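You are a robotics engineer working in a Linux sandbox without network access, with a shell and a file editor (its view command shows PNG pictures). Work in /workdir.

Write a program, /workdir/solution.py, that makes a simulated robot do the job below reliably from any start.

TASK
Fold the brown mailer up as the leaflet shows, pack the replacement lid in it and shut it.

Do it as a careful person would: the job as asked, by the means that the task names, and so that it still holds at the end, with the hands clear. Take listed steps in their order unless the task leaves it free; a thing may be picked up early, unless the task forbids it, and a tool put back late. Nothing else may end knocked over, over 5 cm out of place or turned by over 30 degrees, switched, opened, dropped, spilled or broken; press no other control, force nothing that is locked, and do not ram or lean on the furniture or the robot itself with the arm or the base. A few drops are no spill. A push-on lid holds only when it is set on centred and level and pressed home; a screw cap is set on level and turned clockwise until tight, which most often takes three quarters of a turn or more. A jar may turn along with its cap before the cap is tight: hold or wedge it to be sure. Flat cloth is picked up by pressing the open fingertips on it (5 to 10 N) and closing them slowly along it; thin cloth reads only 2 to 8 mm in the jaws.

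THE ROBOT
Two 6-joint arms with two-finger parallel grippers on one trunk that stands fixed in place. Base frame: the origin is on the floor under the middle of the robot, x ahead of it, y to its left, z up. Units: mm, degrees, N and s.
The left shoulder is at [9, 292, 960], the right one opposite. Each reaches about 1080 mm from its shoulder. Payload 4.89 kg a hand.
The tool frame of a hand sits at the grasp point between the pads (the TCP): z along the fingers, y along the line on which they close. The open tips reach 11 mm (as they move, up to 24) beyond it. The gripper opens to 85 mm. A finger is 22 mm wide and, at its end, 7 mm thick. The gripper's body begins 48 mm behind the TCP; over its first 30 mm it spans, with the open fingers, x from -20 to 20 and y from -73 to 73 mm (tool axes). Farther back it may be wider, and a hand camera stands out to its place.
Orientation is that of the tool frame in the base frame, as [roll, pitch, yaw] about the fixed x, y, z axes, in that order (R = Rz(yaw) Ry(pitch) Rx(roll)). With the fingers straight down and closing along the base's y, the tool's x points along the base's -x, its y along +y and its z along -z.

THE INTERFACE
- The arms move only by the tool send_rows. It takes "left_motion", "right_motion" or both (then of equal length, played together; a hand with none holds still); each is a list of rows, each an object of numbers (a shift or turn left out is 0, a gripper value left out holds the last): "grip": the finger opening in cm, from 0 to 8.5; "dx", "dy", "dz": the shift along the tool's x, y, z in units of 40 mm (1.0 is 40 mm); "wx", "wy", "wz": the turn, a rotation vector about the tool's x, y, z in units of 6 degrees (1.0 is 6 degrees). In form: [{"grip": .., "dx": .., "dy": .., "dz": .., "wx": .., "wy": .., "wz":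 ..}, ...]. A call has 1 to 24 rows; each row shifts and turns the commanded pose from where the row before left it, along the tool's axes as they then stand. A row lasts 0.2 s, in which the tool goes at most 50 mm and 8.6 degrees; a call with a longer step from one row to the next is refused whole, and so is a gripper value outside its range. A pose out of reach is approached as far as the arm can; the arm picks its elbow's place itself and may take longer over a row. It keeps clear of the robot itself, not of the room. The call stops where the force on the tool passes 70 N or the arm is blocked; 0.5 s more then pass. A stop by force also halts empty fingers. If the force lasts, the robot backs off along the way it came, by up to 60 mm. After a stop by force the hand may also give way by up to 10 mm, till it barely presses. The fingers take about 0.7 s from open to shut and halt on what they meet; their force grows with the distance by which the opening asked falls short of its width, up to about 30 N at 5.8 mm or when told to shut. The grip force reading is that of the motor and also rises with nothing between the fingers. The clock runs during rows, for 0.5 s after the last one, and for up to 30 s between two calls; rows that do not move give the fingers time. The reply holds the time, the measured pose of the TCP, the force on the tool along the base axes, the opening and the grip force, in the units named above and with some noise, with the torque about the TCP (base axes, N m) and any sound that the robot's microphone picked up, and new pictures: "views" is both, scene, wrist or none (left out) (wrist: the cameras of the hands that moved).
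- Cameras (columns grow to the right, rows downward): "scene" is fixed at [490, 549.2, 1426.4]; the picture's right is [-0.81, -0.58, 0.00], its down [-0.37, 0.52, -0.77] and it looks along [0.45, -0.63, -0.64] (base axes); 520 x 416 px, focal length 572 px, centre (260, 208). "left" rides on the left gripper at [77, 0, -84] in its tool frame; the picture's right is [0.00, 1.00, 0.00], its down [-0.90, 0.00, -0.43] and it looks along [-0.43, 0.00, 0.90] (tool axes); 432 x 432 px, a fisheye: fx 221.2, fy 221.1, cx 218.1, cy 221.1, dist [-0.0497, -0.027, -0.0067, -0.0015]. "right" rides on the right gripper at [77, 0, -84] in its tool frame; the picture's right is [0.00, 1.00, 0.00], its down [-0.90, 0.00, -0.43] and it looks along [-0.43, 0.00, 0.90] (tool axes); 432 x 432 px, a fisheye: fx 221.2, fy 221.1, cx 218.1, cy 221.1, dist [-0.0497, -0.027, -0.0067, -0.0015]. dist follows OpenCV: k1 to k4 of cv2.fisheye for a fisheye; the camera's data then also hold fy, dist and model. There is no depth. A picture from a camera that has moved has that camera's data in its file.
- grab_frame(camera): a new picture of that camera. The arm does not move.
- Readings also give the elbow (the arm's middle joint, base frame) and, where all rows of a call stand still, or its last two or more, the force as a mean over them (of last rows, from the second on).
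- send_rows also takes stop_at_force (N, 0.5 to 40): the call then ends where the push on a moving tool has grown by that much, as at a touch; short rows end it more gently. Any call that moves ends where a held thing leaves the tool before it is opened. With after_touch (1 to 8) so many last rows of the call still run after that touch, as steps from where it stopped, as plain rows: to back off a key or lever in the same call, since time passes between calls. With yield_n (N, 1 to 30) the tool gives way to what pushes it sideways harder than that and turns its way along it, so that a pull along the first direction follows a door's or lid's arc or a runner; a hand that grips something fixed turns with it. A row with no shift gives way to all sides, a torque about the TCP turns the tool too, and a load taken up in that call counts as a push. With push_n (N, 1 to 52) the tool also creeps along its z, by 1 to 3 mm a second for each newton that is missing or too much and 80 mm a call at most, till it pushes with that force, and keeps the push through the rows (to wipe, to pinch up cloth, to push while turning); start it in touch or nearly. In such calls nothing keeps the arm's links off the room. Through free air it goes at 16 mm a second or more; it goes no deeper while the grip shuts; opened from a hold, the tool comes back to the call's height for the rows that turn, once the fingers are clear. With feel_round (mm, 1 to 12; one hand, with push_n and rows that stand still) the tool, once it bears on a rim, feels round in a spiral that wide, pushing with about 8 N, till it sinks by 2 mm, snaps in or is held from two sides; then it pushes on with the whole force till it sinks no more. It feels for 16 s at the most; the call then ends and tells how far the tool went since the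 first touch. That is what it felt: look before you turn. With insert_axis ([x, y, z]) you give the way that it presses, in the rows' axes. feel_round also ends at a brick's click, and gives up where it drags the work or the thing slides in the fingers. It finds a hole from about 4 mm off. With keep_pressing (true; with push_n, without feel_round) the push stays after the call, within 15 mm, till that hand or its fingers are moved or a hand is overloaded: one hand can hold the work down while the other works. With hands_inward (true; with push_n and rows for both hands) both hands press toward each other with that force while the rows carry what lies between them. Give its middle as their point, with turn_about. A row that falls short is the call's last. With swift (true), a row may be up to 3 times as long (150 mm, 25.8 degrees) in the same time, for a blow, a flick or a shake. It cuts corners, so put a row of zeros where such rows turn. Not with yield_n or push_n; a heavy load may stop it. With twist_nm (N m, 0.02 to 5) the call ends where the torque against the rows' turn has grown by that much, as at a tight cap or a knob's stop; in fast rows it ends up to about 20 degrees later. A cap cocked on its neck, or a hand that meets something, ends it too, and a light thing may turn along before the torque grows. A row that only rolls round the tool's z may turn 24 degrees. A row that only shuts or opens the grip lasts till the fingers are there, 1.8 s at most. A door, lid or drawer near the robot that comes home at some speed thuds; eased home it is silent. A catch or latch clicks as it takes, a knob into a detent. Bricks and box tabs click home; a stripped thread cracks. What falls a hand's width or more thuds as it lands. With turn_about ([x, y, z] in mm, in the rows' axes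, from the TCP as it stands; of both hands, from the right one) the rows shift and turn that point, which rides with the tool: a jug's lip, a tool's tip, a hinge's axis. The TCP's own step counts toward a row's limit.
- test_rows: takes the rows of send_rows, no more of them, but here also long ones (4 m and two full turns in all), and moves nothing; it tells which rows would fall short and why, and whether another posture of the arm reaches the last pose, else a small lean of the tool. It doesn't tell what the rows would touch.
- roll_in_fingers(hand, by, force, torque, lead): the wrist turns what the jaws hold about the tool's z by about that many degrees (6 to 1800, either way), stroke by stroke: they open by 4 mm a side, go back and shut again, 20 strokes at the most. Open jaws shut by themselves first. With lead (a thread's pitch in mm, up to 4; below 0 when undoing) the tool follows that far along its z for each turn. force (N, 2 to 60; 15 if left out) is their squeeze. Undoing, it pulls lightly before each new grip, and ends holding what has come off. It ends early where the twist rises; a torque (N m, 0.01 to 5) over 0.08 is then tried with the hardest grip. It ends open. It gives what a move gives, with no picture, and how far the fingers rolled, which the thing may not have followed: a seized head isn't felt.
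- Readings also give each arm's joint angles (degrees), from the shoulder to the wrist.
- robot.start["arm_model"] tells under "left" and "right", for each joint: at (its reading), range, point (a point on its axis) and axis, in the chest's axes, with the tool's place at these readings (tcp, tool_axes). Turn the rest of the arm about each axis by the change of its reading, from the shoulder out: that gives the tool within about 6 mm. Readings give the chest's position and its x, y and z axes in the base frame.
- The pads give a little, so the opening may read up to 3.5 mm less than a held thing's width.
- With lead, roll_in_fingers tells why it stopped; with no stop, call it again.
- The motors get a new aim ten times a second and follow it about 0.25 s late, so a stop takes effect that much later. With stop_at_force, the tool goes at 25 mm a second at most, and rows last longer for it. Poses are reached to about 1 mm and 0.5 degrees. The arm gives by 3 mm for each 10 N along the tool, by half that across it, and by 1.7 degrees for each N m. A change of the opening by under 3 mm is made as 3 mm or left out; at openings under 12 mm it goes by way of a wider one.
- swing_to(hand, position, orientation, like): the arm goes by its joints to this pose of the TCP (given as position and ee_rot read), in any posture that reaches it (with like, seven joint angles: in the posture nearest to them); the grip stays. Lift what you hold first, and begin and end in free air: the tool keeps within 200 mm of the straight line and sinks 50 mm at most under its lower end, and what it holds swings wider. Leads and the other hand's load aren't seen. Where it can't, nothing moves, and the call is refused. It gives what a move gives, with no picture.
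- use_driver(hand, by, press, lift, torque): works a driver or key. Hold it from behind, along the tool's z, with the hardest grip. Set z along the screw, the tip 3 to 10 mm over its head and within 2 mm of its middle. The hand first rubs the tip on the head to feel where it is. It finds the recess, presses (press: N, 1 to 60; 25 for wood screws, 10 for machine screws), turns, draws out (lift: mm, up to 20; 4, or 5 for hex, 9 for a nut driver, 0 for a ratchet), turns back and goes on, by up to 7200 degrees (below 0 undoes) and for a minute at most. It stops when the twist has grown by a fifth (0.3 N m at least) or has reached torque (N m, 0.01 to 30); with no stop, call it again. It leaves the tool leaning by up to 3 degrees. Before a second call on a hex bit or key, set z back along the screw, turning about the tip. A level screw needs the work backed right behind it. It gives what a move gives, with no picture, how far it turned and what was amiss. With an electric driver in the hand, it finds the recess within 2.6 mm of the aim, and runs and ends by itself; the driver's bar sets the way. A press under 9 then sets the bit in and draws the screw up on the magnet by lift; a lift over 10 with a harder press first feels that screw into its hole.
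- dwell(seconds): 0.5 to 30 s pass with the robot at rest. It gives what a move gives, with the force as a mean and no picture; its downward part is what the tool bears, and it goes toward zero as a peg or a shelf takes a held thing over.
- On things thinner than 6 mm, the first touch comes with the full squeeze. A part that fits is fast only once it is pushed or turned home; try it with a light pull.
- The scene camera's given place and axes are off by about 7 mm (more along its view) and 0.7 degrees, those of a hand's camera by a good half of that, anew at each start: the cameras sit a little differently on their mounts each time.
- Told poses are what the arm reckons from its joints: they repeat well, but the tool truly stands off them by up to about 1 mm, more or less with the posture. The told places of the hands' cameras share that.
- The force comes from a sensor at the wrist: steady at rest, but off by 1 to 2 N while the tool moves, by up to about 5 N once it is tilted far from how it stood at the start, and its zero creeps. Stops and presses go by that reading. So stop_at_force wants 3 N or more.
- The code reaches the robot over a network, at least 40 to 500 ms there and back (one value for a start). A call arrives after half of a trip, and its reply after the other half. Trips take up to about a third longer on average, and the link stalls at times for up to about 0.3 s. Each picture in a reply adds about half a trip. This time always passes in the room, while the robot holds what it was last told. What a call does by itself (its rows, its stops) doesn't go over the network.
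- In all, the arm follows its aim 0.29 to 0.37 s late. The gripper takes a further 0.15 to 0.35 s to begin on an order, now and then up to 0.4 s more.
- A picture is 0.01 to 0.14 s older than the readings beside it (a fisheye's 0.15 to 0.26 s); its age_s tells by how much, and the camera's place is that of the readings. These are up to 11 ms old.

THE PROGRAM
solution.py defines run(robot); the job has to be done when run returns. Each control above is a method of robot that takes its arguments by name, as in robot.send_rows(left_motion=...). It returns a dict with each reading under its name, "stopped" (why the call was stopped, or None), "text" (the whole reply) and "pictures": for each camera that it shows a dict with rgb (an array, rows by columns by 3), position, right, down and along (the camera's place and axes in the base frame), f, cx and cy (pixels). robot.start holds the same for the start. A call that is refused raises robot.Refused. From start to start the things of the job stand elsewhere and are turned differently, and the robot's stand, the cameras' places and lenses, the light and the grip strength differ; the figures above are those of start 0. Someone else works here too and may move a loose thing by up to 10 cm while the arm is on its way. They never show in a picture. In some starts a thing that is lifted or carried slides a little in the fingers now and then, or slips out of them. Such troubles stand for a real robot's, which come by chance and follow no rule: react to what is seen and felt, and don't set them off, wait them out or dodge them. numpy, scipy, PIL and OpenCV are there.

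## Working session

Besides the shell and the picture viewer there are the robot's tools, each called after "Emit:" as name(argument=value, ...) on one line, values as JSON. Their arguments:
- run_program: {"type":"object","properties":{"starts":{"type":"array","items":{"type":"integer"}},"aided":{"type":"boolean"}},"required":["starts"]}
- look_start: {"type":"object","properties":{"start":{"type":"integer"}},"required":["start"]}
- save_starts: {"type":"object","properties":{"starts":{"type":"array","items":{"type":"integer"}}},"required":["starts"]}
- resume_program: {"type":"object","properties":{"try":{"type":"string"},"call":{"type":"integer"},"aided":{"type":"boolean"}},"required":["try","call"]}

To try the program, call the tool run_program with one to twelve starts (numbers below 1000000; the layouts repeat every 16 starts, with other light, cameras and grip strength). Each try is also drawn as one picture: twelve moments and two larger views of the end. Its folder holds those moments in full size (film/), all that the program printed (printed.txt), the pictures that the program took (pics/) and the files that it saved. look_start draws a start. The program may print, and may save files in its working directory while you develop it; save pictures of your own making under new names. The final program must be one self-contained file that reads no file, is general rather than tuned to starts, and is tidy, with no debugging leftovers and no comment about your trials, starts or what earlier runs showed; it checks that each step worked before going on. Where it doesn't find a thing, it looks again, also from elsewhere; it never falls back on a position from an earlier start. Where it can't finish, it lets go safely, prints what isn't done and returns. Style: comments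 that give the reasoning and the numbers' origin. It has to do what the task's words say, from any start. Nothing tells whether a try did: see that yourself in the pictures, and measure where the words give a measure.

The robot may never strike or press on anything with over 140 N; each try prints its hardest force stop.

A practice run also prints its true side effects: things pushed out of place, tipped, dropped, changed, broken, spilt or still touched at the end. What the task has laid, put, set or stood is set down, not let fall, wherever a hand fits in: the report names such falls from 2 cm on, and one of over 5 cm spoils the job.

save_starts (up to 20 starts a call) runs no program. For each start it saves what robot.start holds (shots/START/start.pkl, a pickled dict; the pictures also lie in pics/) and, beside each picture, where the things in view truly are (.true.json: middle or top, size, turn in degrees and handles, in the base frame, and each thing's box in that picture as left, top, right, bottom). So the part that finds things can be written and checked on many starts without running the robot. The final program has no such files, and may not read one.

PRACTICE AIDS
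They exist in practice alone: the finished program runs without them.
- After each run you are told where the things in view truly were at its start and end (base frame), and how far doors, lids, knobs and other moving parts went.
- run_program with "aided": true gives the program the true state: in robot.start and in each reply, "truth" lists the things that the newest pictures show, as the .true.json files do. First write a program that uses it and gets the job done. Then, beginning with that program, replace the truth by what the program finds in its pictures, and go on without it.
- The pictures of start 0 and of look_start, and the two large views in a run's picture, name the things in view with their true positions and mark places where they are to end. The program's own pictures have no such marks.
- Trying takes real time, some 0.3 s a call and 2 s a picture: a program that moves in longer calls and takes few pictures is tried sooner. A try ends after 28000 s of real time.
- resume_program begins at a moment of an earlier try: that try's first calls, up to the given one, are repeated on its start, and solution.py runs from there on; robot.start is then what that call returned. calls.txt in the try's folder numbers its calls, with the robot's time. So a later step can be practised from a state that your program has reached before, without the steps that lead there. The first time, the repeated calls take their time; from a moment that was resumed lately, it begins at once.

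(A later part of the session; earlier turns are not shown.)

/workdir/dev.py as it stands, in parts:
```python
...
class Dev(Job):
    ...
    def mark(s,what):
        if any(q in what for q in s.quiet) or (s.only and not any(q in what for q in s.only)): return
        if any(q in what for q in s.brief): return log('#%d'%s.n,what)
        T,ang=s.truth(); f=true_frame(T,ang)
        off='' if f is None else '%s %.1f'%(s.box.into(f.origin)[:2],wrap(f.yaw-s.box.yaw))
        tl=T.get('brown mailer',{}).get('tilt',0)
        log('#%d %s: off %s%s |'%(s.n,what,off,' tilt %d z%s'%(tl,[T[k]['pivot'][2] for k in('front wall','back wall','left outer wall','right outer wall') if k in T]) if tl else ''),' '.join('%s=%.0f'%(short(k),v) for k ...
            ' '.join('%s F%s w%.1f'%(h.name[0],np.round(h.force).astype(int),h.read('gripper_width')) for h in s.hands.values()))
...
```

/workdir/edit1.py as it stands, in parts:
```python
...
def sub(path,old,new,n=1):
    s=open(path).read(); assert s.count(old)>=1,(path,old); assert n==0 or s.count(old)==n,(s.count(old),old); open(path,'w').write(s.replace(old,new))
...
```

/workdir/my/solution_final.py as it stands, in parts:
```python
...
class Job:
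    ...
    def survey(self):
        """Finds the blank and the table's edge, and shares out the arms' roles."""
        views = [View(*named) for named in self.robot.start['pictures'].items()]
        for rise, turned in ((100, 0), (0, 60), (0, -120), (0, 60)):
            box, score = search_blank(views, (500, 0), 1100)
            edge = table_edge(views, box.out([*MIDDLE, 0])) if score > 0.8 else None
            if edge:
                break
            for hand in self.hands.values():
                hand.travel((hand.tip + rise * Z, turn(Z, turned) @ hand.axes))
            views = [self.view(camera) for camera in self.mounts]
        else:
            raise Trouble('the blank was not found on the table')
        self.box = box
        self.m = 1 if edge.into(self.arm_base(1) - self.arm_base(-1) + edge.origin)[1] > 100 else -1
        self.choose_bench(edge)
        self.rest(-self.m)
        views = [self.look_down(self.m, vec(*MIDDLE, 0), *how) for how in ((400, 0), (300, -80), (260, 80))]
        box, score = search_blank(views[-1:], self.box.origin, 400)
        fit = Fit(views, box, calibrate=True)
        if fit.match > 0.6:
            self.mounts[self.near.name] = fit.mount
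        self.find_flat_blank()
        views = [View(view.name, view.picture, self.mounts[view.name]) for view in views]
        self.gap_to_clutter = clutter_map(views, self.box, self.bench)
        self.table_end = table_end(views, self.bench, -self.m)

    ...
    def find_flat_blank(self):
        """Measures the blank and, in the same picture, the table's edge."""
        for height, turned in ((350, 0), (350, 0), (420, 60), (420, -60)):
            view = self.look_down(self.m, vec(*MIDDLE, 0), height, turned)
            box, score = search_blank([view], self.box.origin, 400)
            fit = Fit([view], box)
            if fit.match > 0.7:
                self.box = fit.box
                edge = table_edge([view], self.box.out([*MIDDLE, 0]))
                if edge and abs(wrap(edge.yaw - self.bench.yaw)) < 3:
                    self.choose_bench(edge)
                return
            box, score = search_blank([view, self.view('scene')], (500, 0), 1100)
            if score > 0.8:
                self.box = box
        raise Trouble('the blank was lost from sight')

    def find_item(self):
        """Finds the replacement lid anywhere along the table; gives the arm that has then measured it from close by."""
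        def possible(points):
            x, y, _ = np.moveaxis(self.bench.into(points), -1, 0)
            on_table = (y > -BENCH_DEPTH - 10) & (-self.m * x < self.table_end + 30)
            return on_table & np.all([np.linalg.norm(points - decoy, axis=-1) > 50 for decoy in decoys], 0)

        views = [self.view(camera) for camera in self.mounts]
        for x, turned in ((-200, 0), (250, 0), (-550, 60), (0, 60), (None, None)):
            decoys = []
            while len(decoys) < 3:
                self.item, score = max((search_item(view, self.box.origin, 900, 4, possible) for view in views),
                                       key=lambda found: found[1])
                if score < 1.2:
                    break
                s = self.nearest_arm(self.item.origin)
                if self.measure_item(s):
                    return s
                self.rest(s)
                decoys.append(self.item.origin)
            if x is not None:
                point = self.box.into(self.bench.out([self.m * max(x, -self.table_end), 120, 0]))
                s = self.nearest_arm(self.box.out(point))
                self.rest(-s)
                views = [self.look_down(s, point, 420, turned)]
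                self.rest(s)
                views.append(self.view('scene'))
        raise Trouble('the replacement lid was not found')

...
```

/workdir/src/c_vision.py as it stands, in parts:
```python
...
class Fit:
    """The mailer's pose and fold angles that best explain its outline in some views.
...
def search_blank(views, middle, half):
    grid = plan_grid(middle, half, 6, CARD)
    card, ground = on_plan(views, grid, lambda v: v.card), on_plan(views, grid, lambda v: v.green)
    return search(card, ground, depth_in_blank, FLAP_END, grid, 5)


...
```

```bash
cd /workdir && cat src/c_vision.py
```

```text
# ---------------------------------------------------------------- seeing

class View:
    """A picture, sorted into card, green table and the rest."""

    def __init__(self, name, picture, mount=np.zeros(6)):
        self.name, self.picture, self.mount = name, picture, mount
        self.rgb = picture['rgb'].astype(np.float32)
        R, G, B = cv2.GaussianBlur(self.rgb, (0, 0), 0.6).transpose(2, 0, 1) + 1
        # Colours are taken relative to the table's, which cancels the camera's gain and cast.
        table = (G > 1.1 * R) & (G > 1.04 * B) & (G > 70)
        if table.sum() > 2000:  # the wall is greenish too, but a third as vivid
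            table &= G - R > 0.55 * np.percentile((G - R)[table], 97)
        R0, G0, B0 = (np.median(c[table]) for c in (R, G, B)) if table.sum() > 1000 else (125, 160, 133)
        r, g, b = R / R0, G / G0, B / B0
        glare = (R > 0.95 * G) & (R > 205)
        self.card = ((r > 1.3 * g) & (b < 0.69 * r) & (R > 35) | glare).astype(np.float32)
        self.green = ((r < 1.15 * g) & (b < 1.2 * g) & (g > 0.5) & (G - R > 0.4 * (G0 - R0)) & ~glare).astype(np.float32)
        self.solid_green = cv2.morphologyEx(self.green, cv2.MORPH_OPEN, np.ones((7, 7)))  # without specks of grain
        pale = ((r > 1.17 * g) & (b > 0.7 * r) & (g > 0.75)).astype(np.float32)
        self.pale = cv2.morphologyEx(pale, cv2.MORPH_OPEN, np.ones((3, 3)))  # without the seam where card meets green
        self.dark = (g < 0.5).astype(np.float32)

    def camera(self, change=0.0):
        """Its place and axes; mount is the shift and turn by which it sits otherwise than told."""
        axes = np.column_stack([self.picture[k] for k in ('right', 'down', 'along')])
        mount = self.mount + change
        return self.picture['position'] + axes @ mount[:3], axes @ Rotation.from_rotvec(mount[3:], degrees=True).as_matrix()

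    def pixels(self, points, change=0.0):
        (eye, axes), p = self.camera(change), self.picture
        x, y, z = np.moveaxis((points - eye) @ axes, -1, 0)
        aside = np.hypot(x, y) + 1e-9
        angle = np.arctan2(aside, z)
        if p.get('model') == 'fisheye':
            scale, seen = angle * np.polyval([*p['dist'][::-1], 1], angle ** 2) / aside, angle < 1.0
        else:
            scale, seen = 1 / np.maximum(z, 1e-9), z > 0
        uv = np.stack([p['cx'] + p['f'] * x * scale, p['cy'] + p.get('fy', p['f']) * y * scale], -1) - 0.5
        return np.where(seen[..., None], uv, -1e3)

    @staticmethod
    def at(image, uv):
        """The image's values at a two-dimensional array of pixels; 0 outside."""
        return cv2.remap(image, uv.astype(np.float32), None, cv2.INTER_LINEAR)

    def edges(self, uv, normal, reach, inside, outside):
        """How far along each normal the nearest change from inside to outside lies; nan where none is in reach."""
        t = np.arange(-reach - 3, reach + 3.1, 0.5)
        line = uv[:, None] + t[:, None] * normal[:, None]
        a, b = self.at(inside, line), self.at(outside, line)
        n = len(t) - 12
        score = sum(a[:, k:k + n] + b[:, 12 - k:12 - k + n] for k in range(6)) / 12
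        best = (score - 0.12 * np.abs(t[6:-6]) / reach).argmax(1)
        # The edge is where the colour has come halfway, which the area under its course tells to a fraction of a pixel.
        rows = np.arange(len(uv))
        colours = self.at(self.rgb, line)[rows[:, None], best[:, None] + np.arange(1, 12)]
        step = colours[:, :1] - colours[:, -1:]
        course = np.clip(((colours - colours[:, -1:]) * step).sum(-1) / ((step ** 2).sum(-1) + 1), 0, 1)
        return np.where(score[rows, best] > 0.75, t[best + 1] + 0.5 * course.sum(1) - 0.25, np.nan)


def _edge_samples(outline):
    """Points 7 mm apart round a panel, and the outline's direction there."""
    corners, points, ways = np.array([[*p, 0] for p in outline], float), [], []
    for a, b in zip(corners, np.roll(corners, -1, 0)):
        n = max(1, round(np.linalg.norm(b - a) / 7))
        points += list(a + np.outer((np.arange(n) + 0.5) / n, b - a))
        ways += [unit(b - a)] * n
    return np.array(points), np.array(ways)


EDGE_SAMPLES = {name: _edge_samples(panel[3]) for name, panel in PANELS.items()}


def hits_card(eye, points, folds):
    """Whether the lines of sight from eye through these points, both in the box frame, meet a panel."""
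    hit = np.zeros(len(points), bool)
    for name, panel in PANELS.items():
        Q, t = placed(name, folds)
        start, way = (eye - t) @ Q, (points - eye) @ Q
        for face in (0, CARD):
            hit |= depth_in(panel[3], (start + way * (face - start[2]) / (way[:, 2:] + 1e-9))[:, :2]) > 0
    return hit


def silhouette(view, box, folds):
    """The mailer's outline in a view: {panel: its points on the flat blank}, and the points 4 mm outside of them."""
    eye, rim, beside = box.into(view.camera()[0]), [], []
    for name, (points, ways) in EDGE_SAMPLES.items():
        Q, t = placed(name, folds)
        out = np.cross(points - (eye - t) @ Q, ways)
        out *= (np.sign((out * (points - points.mean(0))).sum(1)) / np.linalg.norm(out, axis=1))[:, None]
        rim.append(points + CARD * (out[:, 2:] > 0) * Z)
        beside.append((rim[-1] + 4 * out) @ Q.T + t)
    beside = np.vstack(beside)
    free = ~hits_card(eye, beside, folds)
    parts = np.split(free, np.cumsum([len(r) for r in rim]))
    return {name: r[part] for name, r, part in zip(PANELS, rim, parts)}, beside[free]


def folded(rim, folds):
    return np.vstack([on_panel(name, folds, *points.T) for name, points in rim.items()])


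class Fit:
    """The mailer's pose and fold angles that best explain its outline in some views.

    doubts holds, for each fold that is to be measured, by how many degrees it may be off.  With calibrate, the
    camera's mount is measured too, which takes views from different heights and turns of the hand.
    """

    def __init__(self, views, box, folds=(), doubts=(), reach=14, calibrate=False):
        folds, doubts, n = dict(folds), dict(doubts), len(views)
        # Unknowns and their spreads: pose, mount, folds; for each view the arm's own error and the edges' bloom.
        spread = np.concatenate([[50, 50, 20], vec(2.5, 2.5, 6, 0.25, 0.25, 0.25) if calibrate else [1e-3] * 6,
                                 list(doubts.values()), np.tile([0.4, 0.4, 0.4, 0.6], n)])

        def state(x):
            return box.moved(*x[:3]), {**folds, **{k: folds.get(k, 0) + v for k, v in zip(doubts, x[9:])}}

        def pixels(x, i, points):
            own = x[len(x) - 4 * (n - i):][:3]
            return views[i].pixels(state(x)[0].out(points), x[3:9] + np.append(own, [0, 0, 0]))

        x = np.zeros(len(spread))
        for reach in np.maximum(reach * vec(1, 1, 0.6, 0.35, 0, 0), 3):
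            found = []
            for i, view in enumerate(views):
                rim, beside = silhouette(view, *state(x))
                uv = pixels(x, i, folded(rim, state(x)[1]))
                normal = pixels(x, i, beside) - uv
                normal /= np.linalg.norm(normal, axis=1, keepdims=True) + 1e-9
                off = view.edges(uv, normal, round(reach), view.card, 1 - view.card)
                found.append((rim, normal, uv + off[:, None] * normal))

            def misses(x):
                return np.concatenate([((pixels(x, i, folded(rim, state(x)[1])) - edge) * normal).sum(1)
                                       + x[len(x) - 4 * (n - i) + 3] for i, (rim, normal, edge) in enumerate(found)])

            miss = misses(x)
            seen = np.isfinite(miss)
            slope = np.column_stack([misses(x + 1e-3 * e * spread)[seen] - miss[seen] for e in np.eye(len(x))]) * 1e3
            step = np.zeros(len(x))
            for _ in range(8):  # least squares, in which far-off points count less and less
                weight = 1 / (1 + ((miss[seen] + slope @ step) / (reach / 4)) ** 2) / (reach / 3) ** 2
                step = -np.linalg.solve(slope.T @ (weight[:, None] * slope) + np.eye(len(x)),
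                                        slope.T @ (weight * miss[seen]) + x / spread)
            x = x + step * spread
        (self.box, self.folds), self.mount = state(x), views[0].mount + x[3:9]
        # The share of the outline that was found where it should be.
        self.match = np.mean(np.abs(np.nan_to_num(misses(x), nan=99)) < 1.5)
        self.debug = found, x  # DEV


def search_box(views, box, folds):
    """The pose within 130 mm and 40 degrees of box that has card 8 mm inside the outline and none 8 mm outside."""
    poses, score = np.mgrid[-130:131:10, -130:131:10, -40:41:5].reshape(3, -1).T, 0
    for view in views:
        rim, beside = silhouette(view, box, folds)
        rim = folded(rim, folds)
        for sign in (1, -1):
            points = np.tile((rim - 2 * sign * (beside - rim))[::2], (len(poses), 1, 1))
            points[..., :2] = carried(poses[:, None], points)
            score += sign * view.at(view.card, view.pixels(box.out(points))).mean(1)
    return box.moved(*poses[score.argmax()])


def plan_grid(middle, half, step, height):
    """Points of a level square above the table, as rows along y by columns along x."""
    line = np.arange(-half, half + 1, step)
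    return np.stack(np.broadcast_arrays(middle[0] + line, middle[1] + line[:, None], TABLE + height), -1)


def on_plan(views, grid, mask):
    """The most that any view's mask(view) shows at the grid's points."""
    return np.max([view.at(mask(view), view.pixels(grid)) for view in views], 0)


def search(own, ground, depth, size, grid, yaw_step):
    """Where a shape lies on a plan of its own colour and the ground's: (frame, score), 2 for a perfect match.

    depth(xy) tells how far points lie inside the shape.  What hides it counts neither for it nor against it.
    """
    own = own * (1 - ground)
    step, best = grid[0, 1, 0] - grid[0, 0, 0], (None, -np.inf)
    patch = plan_grid((0, 0), np.ceil(1.3 * size / step) * step, step, 0)[..., :2]
    for yaw in np.arange(-180.0, 180, yaw_step):
        deep = depth(carried(vec(0, 0, -yaw), patch))
        # The ring round the shape counts less next to it, where height and bloom widen the shape.
        inside, ring = (m / m.sum() for m in (deep > -0.5, np.clip(-deep - 1, 0, 12) * (deep > -0.08 * size - 14)))
        score = cv2.filter2D(own - 2 * ground, -1, inside) + cv2.filter2D(ground - 2 * own, -1, ring)
        at = np.unravel_index(score.argmax(), score.shape)
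        if score[at] > best[1]:
            best = Frame(*grid[at][:2], yaw), score[at]
    return best


def depth_in_item(xy):
    """The replacement lid from above: a disc, and a lever 14 mm wide that sticks out along -x."""
    lever = depth_in([(0, -7), (0, 7), (-46, 7), (-46, -7)], xy)
    return np.maximum(ITEM_WIDTH / 2 - np.linalg.norm(xy, axis=-1), lever)


def search_blank(views, middle, half):
    grid = plan_grid(middle, half, 6, CARD)
    card, ground = on_plan(views, grid, lambda v: v.card), on_plan(views, grid, lambda v: v.green)
    return search(card, ground, depth_in_blank, FLAP_END, grid, 5)


def search_item(view, middle, half, step, possible=lambda points: True):
    grid = plan_grid(middle, half, step, 14)
    pale, ground = on_plan([view], grid, lambda v: v.pale), on_plan([view], grid, lambda v: v.green + v.card * (1 - v.pale))
    return search(pale * possible(grid), ground, depth_in_item, 50, grid, 10 * step)


def table_end(views, bench, side):
    """How far the table is seen to go on to that side of the bench."""
    grid = np.mgrid[0:1201:5, 0:251:10, 0:1].T[0]
    seen = (on_plan(views, bench.out(grid * [side, 1, 1]), lambda v: v.solid_green) > 0.5).sum(0) >= 8
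    return grid[0, seen, 0].max(initial=300)


def clutter_map(views, box, bench):
    """A function that tells how far bench points lie from what stands at the back of the table, such as the leaflet."""
    step, half = 6, 900
    grid = plan_grid((0, 0), half, step, -TABLE)
    taken = on_plan(views, bench.out(grid), lambda v: 1 - v.green - v.dark) - on_plan(views, bench.out(grid), lambda v: v.green)
    taken = (taken > 0.5) & (grid[..., 1] > FLAP_END + 50) & (depth_in_blank(box.into(bench.out(grid))[..., :2]) < -8)
    taken = cv2.morphologyEx(np.uint8(taken), cv2.MORPH_OPEN, np.ones((3, 3)))
    gap = step * (cv2.distanceTransform(1 - taken, cv2.DIST_L2, 5) - cv2.distanceTransform(taken, cv2.DIST_L2, 5))
    return lambda xy: gap[tuple(np.clip(np.rint((xy.T[::-1] + half) / step), 0, len(gap) - 1).astype(int))].T


def item_in_box(view, box):
    """The largest share of a disc of the lid's size inside the box that is whiter than the card there."""
    uv = view.pixels(box.out(np.mgrid[-84:85:2, -50:51:2, 22:23].T[0]))
    white = view.at(view.rgb[..., 2] / (view.rgb[..., 0] + 1), uv)
    white = view.at(view.pale, uv) * (white > np.median(white) + 0.12)
    disc = np.linalg.norm(np.mgrid[-24:25:2, -24:25:2], axis=0) <= 24
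    return cv2.filter2D(white, -1, disc / disc.sum())[12:-12, 12:-12].max()


def table_edge(views, thing):
    """The straight edge between green and floor that parts the robot from a thing on the table, or None.

    It is given as a frame whose y points into the table.
    """
    grid, points = plan_grid(thing, 520, 4, 0), []
    for view in views:
        uv = view.pixels(grid)
        green, dark = (np.uint8(view.at(mask, uv) > 0.5) for mask in (view.solid_green, view.dark))
        rim = green - cv2.erode(green, np.ones((3, 3)))
        points.append(grid[rim & cv2.dilate(dark, np.ones((13, 13))) > 0][:, :2])  # the table's brown band may lie between
    points, best = np.vstack(points), (50, None)
    for yaw in np.arange(-180, 180, 0.5):
        inward = heading(yaw + 90)
        if inward @ thing[:2] > 150:
            count, depths = np.histogram(points @ inward, np.arange(100, inward @ thing[:2], 4))
            count = count[:-1] + count[1:]
            if count.max() > best[0]:
                best = count.max(), Frame(*depths[count.argmax() + 1] * inward, yaw)
    if best[1] is None:
        return None
    edge = best[1].moved(best[1].into(thing)[0])
    along, misses = np.arange(-400.0, 401, 5), []
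    for view in views:
        uv = view.pixels(edge.out(np.outer(along, X)))
        normal = view.pixels(edge.out(np.outer(along, X) - Y)) - uv
        scale = np.linalg.norm(normal, axis=1) + 1e-9
        misses.append(-view.edges(uv, normal / scale[:, None], 8, view.green, 1 - view.green) / scale)
    along, misses = np.tile(along, len(views)), np.concatenate(misses)
    seen = np.isfinite(misses)
    if seen.sum() < 25:
        return None
    shift, slope = least_squares(lambda v: v[0] + v[1] * along[seen] - misses[seen], [0, 0], loss='soft_l1').x
    return edge.moved(0, shift, np.degrees(slope))
```

```bash
cd /workdir && cat src/a_geo.py src/b_motion.py src/b2_push.py
```

```text
"""Fold a roll-end mailer from its flat blank, pack the replacement lid and shut it.

Box frame: origin on the table under the middle of the base panel, x to the right,
y from the front wall to the lid, z up.  Units are mm, degrees and N.
"""
import re

import cv2
import numpy as np
from scipy.optimize import least_squares
from scipy.spatial.transform import Rotation

X, Y, Z = np.eye(3)
TABLE = 740.0  # height of the table top


class Trouble(Exception):
    """A step could not be brought to its end."""


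def vec(*v):
    return np.array(v, float)


def unit(v):
    return np.asarray(v, float) / np.linalg.norm(v)


def turn(axis, deg):
    return cv2.Rodrigues(unit(axis) * np.radians(deg))[0]


def wrap(deg):
    return (deg + 180.0) % 360.0 - 180.0


def steps(a, b, step):
    """From a to b, both included, in equal steps no longer than step."""
    return np.linspace(a, b, int(np.ceil(abs(b - a) / step)) + 1)


# ---------------------------------------------------------------- the blank

CARD = 3.0  # thickness; the creases turn about its middle
FRONT_Y, BACK_Y, LID_Y, FLAP_Y, FLAP_END = -56.5, 56.5, 114.7, 224.3, 276.0
SIDE_X, EAR_X, WING_X, TOP_X, INNER_X = 93.3, 89.8, 81.8, 151.4, 158.2


def _mirrored(half):
    return half + [(-x, y) for x, y in half[::-1]]


def _panels():
    """name: (parent, point on the crease, way out from it, convex outline), all as the blank lies flat.

    The outlines were measured on rectified close-ups of the blank.  A side's panels are named (part, +-1).
    """
    p = {
        'base': (None, None, None, _mirrored([(SIDE_X, FRONT_Y), (SIDE_X, BACK_Y)])),
        'front': ('base', (0, FRONT_Y), -Y, _mirrored([(90.5, -114.8), (90.5, FRONT_Y)])),
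        'back': ('base', (0, BACK_Y), Y, _mirrored([(90.5, BACK_Y), (90.5, LID_Y)])),
        'lid': ('back', (0, LID_Y), Y, _mirrored([(83.2, LID_Y), (83.2, FLAP_Y)])),
        'flap': ('lid', (0, FLAP_Y), Y, _mirrored([(77.7, FLAP_Y), (77.7, 252), (75.9, 261.2), (70.7, 269),
                                                   (62.9, 274.2), (53.7, FLAP_END)])),
    }
    ear = [(EAR_X, 59), (140.5, 59), (143, 62), (143, 96.6), (118, 111), (EAR_X, 112.5)]
    wing = [(WING_X, 116.3), (95, 120), (106.5, 128), (120, 143.6), (131.6, 163.3), (131.6, 200.6), (WING_X, 218.1)]
    for s in (1, -1):
        def side(outline, f=1):
            return [(s * x, f * y) for x, y in outline]

        def strip(x0, y0, x1, y1):
            return side([(x0, -y0), (x1, -y1), (x1, y1), (x0, y0)])

        p['front ear', s] = ('front', (s * EAR_X, -86), s * X, side(ear, -1))
        p['back ear', s] = ('back', (s * EAR_X, 86), s * X, side(ear))
        p['wing', s] = ('lid', (s * WING_X, 167), s * X, side(wing))
        p['outer', s] = ('base', (s * SIDE_X, 0), s * X, strip(SIDE_X, 57.7, TOP_X, 57.7))
        p['top', s] = (('outer', s), (s * TOP_X, 0), s * X, strip(TOP_X, 53.6, INNER_X, 53.5))
        p['inner', s] = (('top', s), (s * INNER_X, 0), s * X, strip(INNER_X, 53.5, 214.7, 51))
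    return p


PANELS = _panels()


def placed(name, folds):
    """(Q, t) such that Q @ p + t is where the flat blank's point p of that panel is at these fold angles."""
    parent, point, out, _ = PANELS[name]
    if parent is None:
        return np.eye(3), np.zeros(3)
    Q, t = placed(parent, folds)
    own, pivot = turn(np.cross(out, Z), folds.get(name, 0.0)), vec(*point, CARD / 2)
    return Q @ own, Q @ (pivot - own @ pivot) + t


def on_panel(name, folds, x, y, z=CARD / 2):
    Q, t = placed(name, folds)
    return np.stack(np.broadcast_arrays(x, y, z), -1) @ Q.T + t


def depth_in(outline, xy):
    """How far the points lie inside a convex outline; below 0 outside."""
    a = np.asarray(outline, float)
    edge = np.roll(a, -1, 0) - a
    normal = edge[:, ::-1] * [-1, 1] / np.linalg.norm(edge, axis=1)[:, None]
    normal *= np.sign(normal[0] @ (a.mean(0) - a[0]))
    return (xy @ normal.T - (a * normal).sum(1)).min(-1)


# ---------------------------------------------------------------- the gripper

def tip_length(opening):
    """How far the fingertips stand beyond the TCP: they swing on links of 57 mm."""
    return np.sqrt(57.15 ** 2 - (opening / 2 - 5) ** 2) - 33.3


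def finger_points(opening):
    """Points on the long edges of the fingers' last 45 mm, in tool axes from the middle between the tips."""
    back = np.arange(0, 45, 0.5)
    thick = np.interp(back, [0, 5, 8, 38, 48], [6.5, 7, 13, 13, 30])
    wide = np.interp(back, [0, 2, 38, 45], [9.5, 11, 11, 13.5])
    return np.vstack([np.column_stack([sx * wide, sy * (opening / 2 + f * thick), -back])
                      for sx in (-1, 0, 1) for sy in (-1, 1) for f in (0, 1)])


def leaning(lean, toward, camera):
    """Tool axes: fingers down, the hand leant by lean toward that level way, its camera on the side camera."""
    z = -(np.cos(np.radians(lean)) * Z + np.sin(np.radians(lean)) * unit(toward))
    x = unit(camera - z * (camera @ z))
    return np.column_stack([x, np.cross(z, x), z])


def pushing(name, folds, R, x, y):
    """Where the shut tips stand when they are under the point x, y of a panel and the fingers just bear on it."""
    Q, _ = placed(name, folds)
    points = finger_points(0) @ (Q.T @ R).T
    over = depth_in(PANELS[name][3], points[:, :2] + [x, y]) > 0
    return on_panel(name, folds, x, y, -points[over, 2].max())


# ---------------------------------------------------------------- moving the hands

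class Frame:
    """A level frame on the table top."""

    def __init__(self, x=0.0, y=0.0, yaw=0.0):
        self.origin, self.yaw, self.axes = vec(x, y, TABLE), float(yaw), turn(Z, yaw)

    def out(self, p):
        return np.asarray(p, float) @ self.axes.T + self.origin

    def into(self, p):
        return (np.asarray(p, float) - self.origin) @ self.axes

    def moved(self, x=0.0, y=0.0, yaw=0.0):
        return Frame(*self.out([x, y, 0])[:2], self.yaw + yaw)


class Hand:
    """One arm.  Its poses are those of the middle between the fingertips, in the job's current box frame."""

    def __init__(self, job, name):
        self.job, self.name = job, name
        self.opening = min(85.0, self.read('gripper_width'))
        self.error = np.zeros(3)  # by how much this arm's told places differ from the other's
        self.sync()

    def read(self, what):
        return np.array(self.job.readings[f'{self.name}_{what}'], float)

    def measured(self):
        return self.read('position') - self.error, Rotation.from_euler('xyz', self.read('ee_rot'), degrees=True).as_matrix()

    def sync(self):
        """Rows are relative; an unloaded arm is where it was told to be, so its reading renews the bookkeeping."""
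        self.aim = self.measured()

    def _in_box(self, pose):
        p, R = pose
        return self.job.box.into(p + R[:, 2] * tip_length(self.opening)), self.job.box.axes.T @ R

    @property
    def tip(self):
        return self._in_box(self.aim)[0]

    @property
    def axes(self):
        return self._in_box(self.aim)[1]

    @property
    def true_tip(self):
        return self._in_box(self.measured())[0]

    @property
    def force(self):
        return self.read('ft_force') @ self.job.box.axes

    def send(self, rows, **options):
        return self.job.note(self.job.robot.send_rows(**{f'{self.name}_motion': rows}, **options))

    def follow(self, way, mm=8.0, deg=4.0, carrying=False, **options):
        """Goes through the (tip, axes[, opening]) of way at mm and deg a row; tells why it stopped, if it did."""
        box, (p, R), opening = self.job.box, self.aim, self.opening
        rows, after = [], []
        for k, (tip, axes, *grip) in enumerate(way):
            least = 1 + int(abs(grip[0] - opening) ** 0.5 * 0.7) if grip else 1  # rows that the fingers need
            opening = grip[0] if grip else opening
            R_end = box.axes @ axes
            p_end = box.out(tip) - R_end[:, 2] * tip_length(opening)
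            spin = Rotation.from_matrix(R.T @ R_end).as_rotvec()
            n = max(least, int(np.ceil(max(np.linalg.norm(p_end - p) / mm, np.degrees(np.linalg.norm(spin)) / deg))))
            shift = (p_end - p) / n
            for _ in range(n):
                row = dict(zip(('dx', 'dy', 'dz', 'wx', 'wy', 'wz'),
                               map(float, [*R.T @ shift / 40, *np.degrees(spin) / n / 6])))
                if grip:
                    row['grip'] = opening / 10
                p, R = p + shift, R @ Rotation.from_rotvec(spin / n).as_matrix()
                rows.append(row)
                after.append(((p, R), opening, k))
        for i in range(0, len(rows), 24):
            stopped = self.send(rows[i:i + 24], **options)['stopped']
            row = re.search(r'row (\d+)', stopped or '')
            self.aim, self.opening, k = after[i + int(row.group(1)) - 1 if row else min(i + 24, len(rows)) - 1]
            if stopped:
                self.sync()
                if 'left the tool' in stopped and not carrying:  # card that has only brushed the pads
                    return self.follow(way[k:], mm, deg, **options)
                return stopped
        return None

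    def work(self, way, mm=8.0, deg=4.0):
        """Like follow, where a stop means that something is in the way."""
        stopped = self.follow(way, mm, deg)
        if stopped:
            raise Trouble(f'the {self.name} hand was stopped: {stopped}')

    def travel(self, *way):
        """Through free air to the last pose of way, with a check and a trim of where the hand has come to."""
        tip, axes = way[-1][:2]
        self.work([*way, (tip, axes)], 40, 8)
        for _ in range(3):
            self.sync()
            off = np.linalg.norm(self.tip - tip)
            if off < 0.5:
                return
            self.work([(tip, axes)] * 2, 20, 4)
        self.sync()
        if np.linalg.norm(self.tip - tip) > 3:
            raise Trouble(f'the {self.name} hand cannot reach its place')

    def shift(self, by, mm=8.0):
        self.work([(self.tip + by, self.axes)], mm)

    def grip(self, opening):
        self.send([{'grip': opening / 10}] * 4)
        self.opening = opening
        return float(self.read('gripper_width'))

    def feel(self, by, force=3.0):
        """Creeps by that much at most; True if it touched something on the way."""
        return bool(self.follow([(self.tip + by, self.axes)], 2.0, stop_at_force=force))

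    def bear(self, way, force, limit):
        """Steps along way until the resting hand pushes that much harder; False if limit mm did not get it there."""
        before, gone = self.force, 0.0
        while gone < limit:
            missing = force - (before - self.force) @ way
            if missing < 0.6:
                return True
            step = min(0.45 * missing, 3.0)  # the arm and fingers give by about 0.45 mm a newton
            self.shift(step * way)
            gone += step
        return False

    def pressing_way(self):
        """The arm is stiffest along the tool: a leaning hand has to creep a little backward to push straight down."""
        return unit(-Z - 0.25 * self.axes[:, 2] * [1, 1, 0])

    def press(self, force):
        """Bears down with that force until this hand is moved again."""
        way = self.axes.T @ self.pressing_way()
        self.send([{}] * 5, push_n=force, keep_pressing=True, insert_axis=[float(v) for v in way])
        self.sync()


# ---------------------------------------------------------------- sliding the flat blank

def depth_in_blank(xy):
    return np.max([depth_in(panel[3], xy) for panel in PANELS.values()], 0)


def outline_points(step):
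    """Points about step apart on the flat blank's outer edge, and the outward normals there."""
    points, normals = [], []
    for panel in PANELS.values():
        corners = np.array(panel[3], float)
        for a, b in zip(corners, np.roll(corners, -1, 0)):
            n = max(1, round(np.linalg.norm(b - a) / step))
            out = unit((b - a)[::-1] * [1, -1])
            out *= np.sign(out @ (a - corners.mean(0)))
            for p in a + np.outer((np.arange(n) + 0.5) / n, b - a):
                if depth_in_blank(p + 5 * out) < -1:
                    points.append(p)
                    normals.append(out)
    return np.array(points), np.array(normals)


RIM = outline_points(25)[0]
SHEET = np.mgrid[-219:220:6, -117:280:6].reshape(2, -1).T.astype(float)
SHEET = SHEET[depth_in_blank(SHEET) > -1]
MIDDLE = SHEET.mean(0)  # centre of weight, and so of the table's friction
SPREAD = np.linalg.norm(SHEET - MIDDLE, axis=1).mean()  # friction's mean lever about that centre

# Places on straight edges where a fingertip has room: x, y and the heading of the inward normal (right half).
_EDGES = [(0, FLAP_END, 270), (38, FLAP_END, 270), (108, 208.9, 251), (131.6, 182, 180), (143, 82, 180),
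          (190, 52.1, 268), (214.7, 0, 180), (190, -52.1, 92), (143, -82, 180), (72, -114.8, 90), (30, -114.8, 90)]
EDGES = _EDGES + [(-x, y, 180 - a) for x, y, a in _EDGES[1:]]


def heading(deg):
    return np.stack([np.cos(np.radians(deg)), np.sin(np.radians(deg))], -1)


def carried(pose, xy):
    """Points xy of a body at the level pose (x, y, yaw); both broadcast."""
    c, s = np.moveaxis(heading(pose[..., 2]), -1, 0)
    return np.stack([pose[..., 0] + c * xy[..., 0] - s * xy[..., 1], pose[..., 1] + s * xy[..., 0] + c * xy[..., 1]], -1)


def chained(pose, step):
    return np.concatenate([carried(pose, step), (pose[..., 2] + step[..., 2])[..., None]], -1)


def slide(edge, skew, length):
    """The blank's step when a fingertip that sticks to an edge pushes it that far, skew degrees off the normal.

    Sliding friction lets a body shift along the force and spin by the torque over SPREAD squared.
    """
    lever, force = vec(*edge[:2]) - MIDDLE, heading(edge[2] + skew)
    spin = (lever[0] * force[1] - lever[1] * force[0]) / SPREAD ** 2 + 1e-9
    angle = spin * length / np.linalg.norm(force + spin * vec(-lever[1], lever[0]))
    pivot = MIDDLE + vec(-force[1], force[0]) / spin
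    return np.append(pivot - carried(vec(0, 0, np.degrees(angle)), pivot), np.degrees(angle))


# Skews stay well inside the 20 degrees at which a fingertip slips on card.
PUSHES = [(e, k, n) for e in EDGES for k in (-11, 0, 11) for n in (2, 4, 6, 9, 13, 18, 25, 35, 50, 70, 95, 125, 160)]
PUSH_STEPS = np.array([[slide(e, k, n * part) for part in (0.5, 1)] for e, k, n in PUSHES])
PUSH_POINTS = np.array([e[:2] for e, _, _ in PUSHES], float)


def off_goal(pose):
    """Distance from the working place; along the table's edge it matters least."""
    return np.sqrt((pose[..., 0] / 5) ** 2 + pose[..., 1] ** 2 + (2.7 * pose[..., 2]) ** 2)


def gap_to_blank(pose, point):
    """Distance from a point to the flat blank at each pose."""
    back = np.concatenate([np.zeros_like(pose[..., :2]), -pose[..., 2:]], -1)
    local = carried(back, point - pose[..., :2])
    return np.linalg.norm(local[..., None, :] - RIM, axis=-1).min(-1)


def plan_push(pose, allowed):
    """The first of the up to three pushes that end nearest to the pose (0, 0, 0); allowed(pose) masks PUSHES."""
    best, beam = (np.inf, None), [(pose, None, 0.0)]
    for _ in range(3):
        found = []
        for start, first, spent in beam:
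            ends = chained(start, PUSH_STEPS[:, 1])
            # A push is worth about 2 mm, and a tenth of its way goes wrong.
            cost = spent + 2 + 0.02 * np.array([n for _, _, n in PUSHES])
            total = np.where(allowed(start), off_goal(ends) + cost, np.inf)
            for edge in np.split(np.arange(len(PUSHES)), len(EDGES)):
                for i in edge[np.argsort(total[edge])[:3]]:
                    if np.isfinite(total[i]):
                        found.append((total[i], ends[i], i if first is None else first, cost[i]))
        found.sort(key=lambda f: f[0])
        if found and found[0][0] < best[0]:
            best = (found[0][0], found[0][2])
        beam = [f[1:] for f in found[:60]]
    return best[1]
```

```bash
cd /workdir && cat t12.py && cat edit1.py && cat brief && cat lastlog logs && cat dev.py
```

```text
from t9 import *
def one(k):
    st,views=load(k); T=truths(k); b=T['brown mailer']; it=T['replacement lid']; c=Frame(*it['centre'][:2],it['yaw']).moved(7).origin
    A=k%16 in(0,1,2,6,10,11,12,15); bench=Frame(625,250,-90) if A else Frame(587,364,-45) if k%16 in(3,5,7) else Frame(559,327,-45); end=840 if A else 380
    def on(p):
        x,y,_=np.moveaxis(bench.into(p),-1,0); return (y>-45)&(x<end+30)
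    o=[]
    for v in views:
        f,s1=search_item(v,c,24,4); f,s0=search_item(v,b['centre'],900,4,lambda p:on(p)&(np.linalg.norm(p-c,axis=-1)>70))
        o+=[s1,s0]
    return [k]+o
if __name__=='__main__':
    from multiprocessing import Pool
    R=np.array(Pool(2).map(one,KS)); np.set_printoptions(precision=2)
    for i,n in enumerate(('scene','right','left')): print(n,'true',np.percentile(R[:,1+2*i],[0,10,25,50,75,100]),'false',np.percentile(R[:,2+2*i],[0,50,90,97,100]))
    t=R[:,1::2].max(1); f=R[:,2::2].max(1); print('best true',np.percentile(t,[0,3,10,25,50]),'false',np.percentile(f,[50,90,97,100]),'false wins',R[f>t,0])
import re
def sub(path,old,new,n=1):
    s=open(path).read(); assert s.count(old)>=1,(path,old); assert n==0 or s.count(old)==n,(s.count(old),old); open(path,'w').write(s.replace(old,new))
def between(path,a,b,new):
    s=open(path).read(); i=s.index(a); k=s.index(b,i); open(path,'w').write(s[:i]+new+s[k:])
V,J='src/c_vision.py','src/d_job.py'
#!/bin/bash
# brief N: compact logs of last N runs
for d in $(ls -d /workdir/runs/*/ | tail -${1:-1}); do echo $d; grep -v 'click, click$' $d/log.txt | python3 -c "
import sys,re
o='';
for l in sys.stdin:
    l=l.strip()
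    if 'push from' in l: o+=' p'+re.sub(r' +',' ',l.split('from ')[1]); continue
    if ' DONE ' in l:
        p=l.split('|'); o+=' #'+p[0].split()[0][1:]+'/'+p[0].split()[2]+':'+p[-1].rstrip()+(' m'+p[1].split()[1] if float(p[1].split()[1])<.86 else '')+';'; continue
    o+=' {'+l[:170]+'}'
print(o)"; done
#!/bin/bash
d=$(ls -d /workdir/runs/*/ | tail -1); echo $d; cat $d/log.txt | cut -c1-${1:-200}
#!/bin/bash
# logs N [width]: logs of the last N runs
for d in $(ls -d /workdir/runs/*/ | tail -${1:-1}); do echo $d; cat $d/log.txt | cut -c1-${2:-200}; done
import sys,glob,pickle
sys.path.insert(0,'/workdir')
for f in sorted(glob.glob('/workdir/src/*.py')): exec(compile(open(f).read(),f,'exec'))
np.set_printoptions(precision=1, suppress=True, linewidth=200)
def log(*a):
    with open('log.txt','a') as f: print(*a,file=f)
NAMES={'front wall':'front','back wall':'back','lid':'lid','tuck flap':'flap'}
for w,s in (('left',-1),('right',1)):
    for a,b in (('front ear','front ear'),('back ear','back ear'),('lid wing','wing'),('outer wall','outer'),('wall top','top'),('inner wall','inner')): NAMES[w+' '+a]=(b,s)
def short(k): return k if isinstance(k,str) else 'LxR'[k[1]+1]+''.join(w[0] for w in k[0].split())
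def truth_of(rep):
    tr=rep.get('truth') or []
    if isinstance(tr,dict): tr=tr.get('things',[])
    return {t['name'].replace('brown mailer ',''):t for t in tr}
def true_frame(T,ang):
    A=[];Bp=[]
    for n,k in NAMES.items():
        if n not in T: continue
        par=PANELS[k][0]; ok=True; q=par
        while q!='base':
            ok&=q in ang; q=PANELS[q][0]
        if not ok or (not isinstance(k,str) and k[0] in('front ear','back ear','wing')): continue
        A.append(on_panel(par,ang,*PANELS[k][1])[:2]); Bp.append(T[n]['pivot'][:2])
    m=T.get('brown mailer')
    if m is None and len(A)<2: return None
    y0=0
    if m: A.append([0,0]); Bp.append(m['centre'][:2]); y0=m['yaw']
    A=np.array(A);Bp=np.array(Bp,float)
    def res(v):
        r=(A@turn(Z,v[2])[:2,:2].T+v[:2]-Bp).ravel()
        return np.append(r,wrap(v[2]-y0) if m else 0)
    return Frame(*least_squares(res,[*Bp.mean(0),y0]).x)
class Dev(Job):
    quiet=(); only=()
    brief=('push from','survey','flat ','item ')
    def __init__(s,robot):
        s.T={}; s.ang={}; s.n=0; s.data=[]; s.states={}; s.recent=set(); s.k=0; s.carrying=False
        super().__init__(robot); s.note(robot.start); s.n=0
    def note(s,rep):
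        s.n+=1
        T=truth_of(rep)
        for nm in ('replacement lid',):
            if nm in T and nm in s.T and np.linalg.norm(np.subtract(T[nm]['centre'],s.T[nm]['centre']))>8 and not s.carrying: log('   MOVED',nm,s.T[nm]['centre'],T[nm]['centre'])
        if 'replacement lid' in T and s.carrying==1: s.carrying=False
        if T: s.recent|=set(T); s.T.update(T); s.fresh=T; s.ang.update({NAMES[n]:t['now'] for n,t in T.items() if n in NAMES})
        if rep.get('stopped') and 'changed by as much' not in rep['stopped'] and (s.carrying or 'held thing left' not in rep['stopped']): log('   STOP',rep['stopped'][:120])
        for l in rep.get('text','').split('\n'):
            if any(w in l.lower() for w in ('sound','click','thud','short','heard')): log('   TEXT',l[:160])
        return super().note(rep)
    def truth(s,cams=('scene','left','right')):
        T={}
        for c in cams:
            rep=s.note(s.robot.grab_frame(camera=c)); T.update(truth_of(rep))
        return T,{NAMES[n]:t['now'] for n,t in T.items() if n in NAMES}
    def mark(s,what):
        if any(q in what for q in s.quiet) or (s.only and not any(q in what for q in s.only)): return
        if any(q in what for q in s.brief): return log('#%d'%s.n,what)
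        T,ang=s.truth(); f=true_frame(T,ang)
        off='' if f is None else '%s %.1f'%(s.box.into(f.origin)[:2],wrap(f.yaw-s.box.yaw))
        tl=T.get('brown mailer',{}).get('tilt',0)
        log('#%d %s: off %s%s |'%(s.n,what,off,' tilt %d z%s'%(tl,[T[k]['pivot'][2] for k in('front wall','back wall','left outer wall','right outer wall') if k in T]) if tl else ''),' '.join('%s=%.0f'%(short(k),v) for k,v in sorted(ang.items(),key=lambda kv:short(kv[0])) if abs(v)>1.5),'|',
            ' '.join('%s F%s w%.1f'%(h.name[0],np.round(h.force).astype(int),h.read('gripper_width')) for h in s.hands.values()))
    def record(s,tag,views):
        f=true_frame({k:v for k,v in s.T.items() if k in s.recent},s.ang)
        s.data.append(dict(tag=tag,views=[(v.name,v.picture) for v in views],box=f and (*f.origin[:2],f.yaw),prior=(*s.box.origin[:2],s.box.yaw),folds=dict(s.ang),fresh=[NAMES[k] for k in s.recent if k in NAMES],item=s.T.get('replacement lid'),mounts=dict(s.mounts)))
        pickle.dump(s.data,open('data.pkl','wb'))
    def find_box(s,aims):
        s.recent=set(); prior=s.box
        try: return super().find_box(aims)
        finally:
            s.record('box',s.views); s.data[-1].update(prior=(*prior.origin[:2],prior.yaw),aims=aims,known=dict(s.aims)); pickle.dump(s.data,open('data.pkl','wb'))
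    def done(s,what,new,ok):
        k=s.k
        d=s.data[-1]; f=Frame(*d['box']) if d['box'] else None
        log('#%d %s %d %s | m %s | err %s | bench %s |'%(s.n,'DONE' if ok else 'FAILED',k,what[:14],' '.join('%.2f'%f.match for f in s.fits),f and np.append(f.into(s.box.origin)[:2],wrap(s.box.yaw-f.yaw)),np.append(s.bench.into(s.box.origin)[:2],wrap(s.box.yaw-s.bench.yaw))),
            ' '.join('%s=%.0f(%s)'%(short(n),s.folds[n],'%.0f'%s.ang[n] if n in d['fresh'] else '?') for n in new))
        s.k+=bool(ok); s.state(s.k)
    def fold(s,first):
        s.k=first
        for st in s.plan()[:first]: s.aims.update(st[3])
        if not s.views: s.views=[s.view('scene')]
        for st in s.plan()[first:]: s.carry_out(*st)
    def state(s,k):
        s.states[s.n]=dict(k=k,box=(*s.box.origin[:2],s.box.yaw),bench=(*s.bench.origin[:2],s.bench.yaw),item=(*s.item.origin[:2],s.item.yaw),m=s.m,end=s.table_end,mounts=dict(s.mounts),error=s.far.error,folds=dict(s.folds))
        pickle.dump(s.states,open('states.pkl','wb'))
    def match_arms(s):
        super().match_arms(); log('#%d READY bench'%s.n,s.bench.origin,s.bench.yaw); s.state(0)
    def restore(s,run,n):
        d=pickle.load(open(f'/workdir/runs/{run}/states.pkl','rb'))[n]
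        s.box,s.bench,s.item=(Frame(*d[k]) for k in('box','bench','item')); s.m=d['m']; s.table_end=d.get('end',830 if s.bench.yaw<-60 else 380); s.mounts=d['mounts']; s.far.error=d['error']; s.folds=d['folds']; s.far.sync(); s.n=n; s.to_do=['']*20
        return d['k']
    def carry_item(s,*a):
        s.carrying=2; super().carry_item(*a); s.carrying=1
    def pack_item(s):
        super().pack_item(); t=s.T['replacement lid']; f=true_frame(s.T,s.ang)
        log('   packed',f.into([*t['centre']])[:2],round(wrap(t['yaw']-f.yaw)))
    def item_off(s):
        t=s.T.get('replacement lid')
        if not t: return None
        f=Frame(*t['centre'][:2],t['yaw']).moved(7); return np.append(f.into(s.item.origin)[:2],wrap(s.item.yaw-f.yaw))
    def find_item(s):
        r=super().find_item(); log('   item',s.item_off(),'at',s.bench.into(s.item.origin)[:2]); return r
    def measure_item(s,h):
        r=super().measure_item(h)
        if not r: log('   meas',r,s.item_off())
        return r
def probe(j,hand,tip,R,w=0):
    p,R0=hand.aim; Re=j.box.axes@R; pe=j.box.out(tip)-Re[:,2]*tip_length(w)
    row=dict(zip(('dx','dy','dz','wx','wy','wz'),map(float,[*R0.T@(pe-p)/40,*np.degrees(Rotation.from_matrix(R0.T@Re).as_rotvec())/6])))
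    return j.robot.test_rows(**{hand.name+'_motion':[row]})['text'],pe,Re
```

```bash
cd /workdir && sed -i 's/f,s1=search_item(v,c,24,4)/f,s1=search_item(v,c,200,4,lambda p:np.linalg.norm(p-c,axis=-1)<65)/' t12.py && time python3 t12.py
```

```text
scene true [0.35 0.63 1.28 1.5  1.67 1.9 ] false [0.59 0.81 0.95 1.02 1.04]
right true [0.52 0.67 1.18 1.63 1.74 1.93] false [0.58 0.87 1.01 1.1  1.25]
left true [0.44 0.68 1.12 1.36 1.55 1.83] false [0.62 0.85 1.03 1.11 1.41]
best true [0.58 1.19 1.38 1.55 1.68] false [0.95 1.09 1.18 1.41] false wins [  4. 119.]
real	0m35.276s
user	1m5.547s
sys	0m3.635s
```

```bash
cd /workdir && cat > e.py <<'EOF'
from edit1 import *
sub(J,"if score < 1.2:\n                    break","if score < 1.1:\n                    break")
sub(J,"""        box, score = search_blank(views[-1:], self.box.origin, 400)
        fit = Fit(views, box, calibrate=True)
        self.mark(f'survey {score:.2f} {fit.match:.2f} {fit.mount}')
""","""        fit = Fit(views, search_blank(views[-1:], self.box.origin, 400)[0], calibrate=True)
        self.mark(f'survey {fit.match:.2f} {fit.mount}')
""")
sub(J,"""            box, score = search_blank([view], self.box.origin, 400)
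            fit = Fit([view], box)
            self.mark(f'flat {score:.2f} {fit.match:.2f}')
""","""            fit = Fit([view], search_blank([view], self.box.origin, 400)[0])
            self.mark(f'flat {fit.match:.2f}')
""")
EOF
python3 e.py && ./build x
```

```text
1537 lines; longest 141
```

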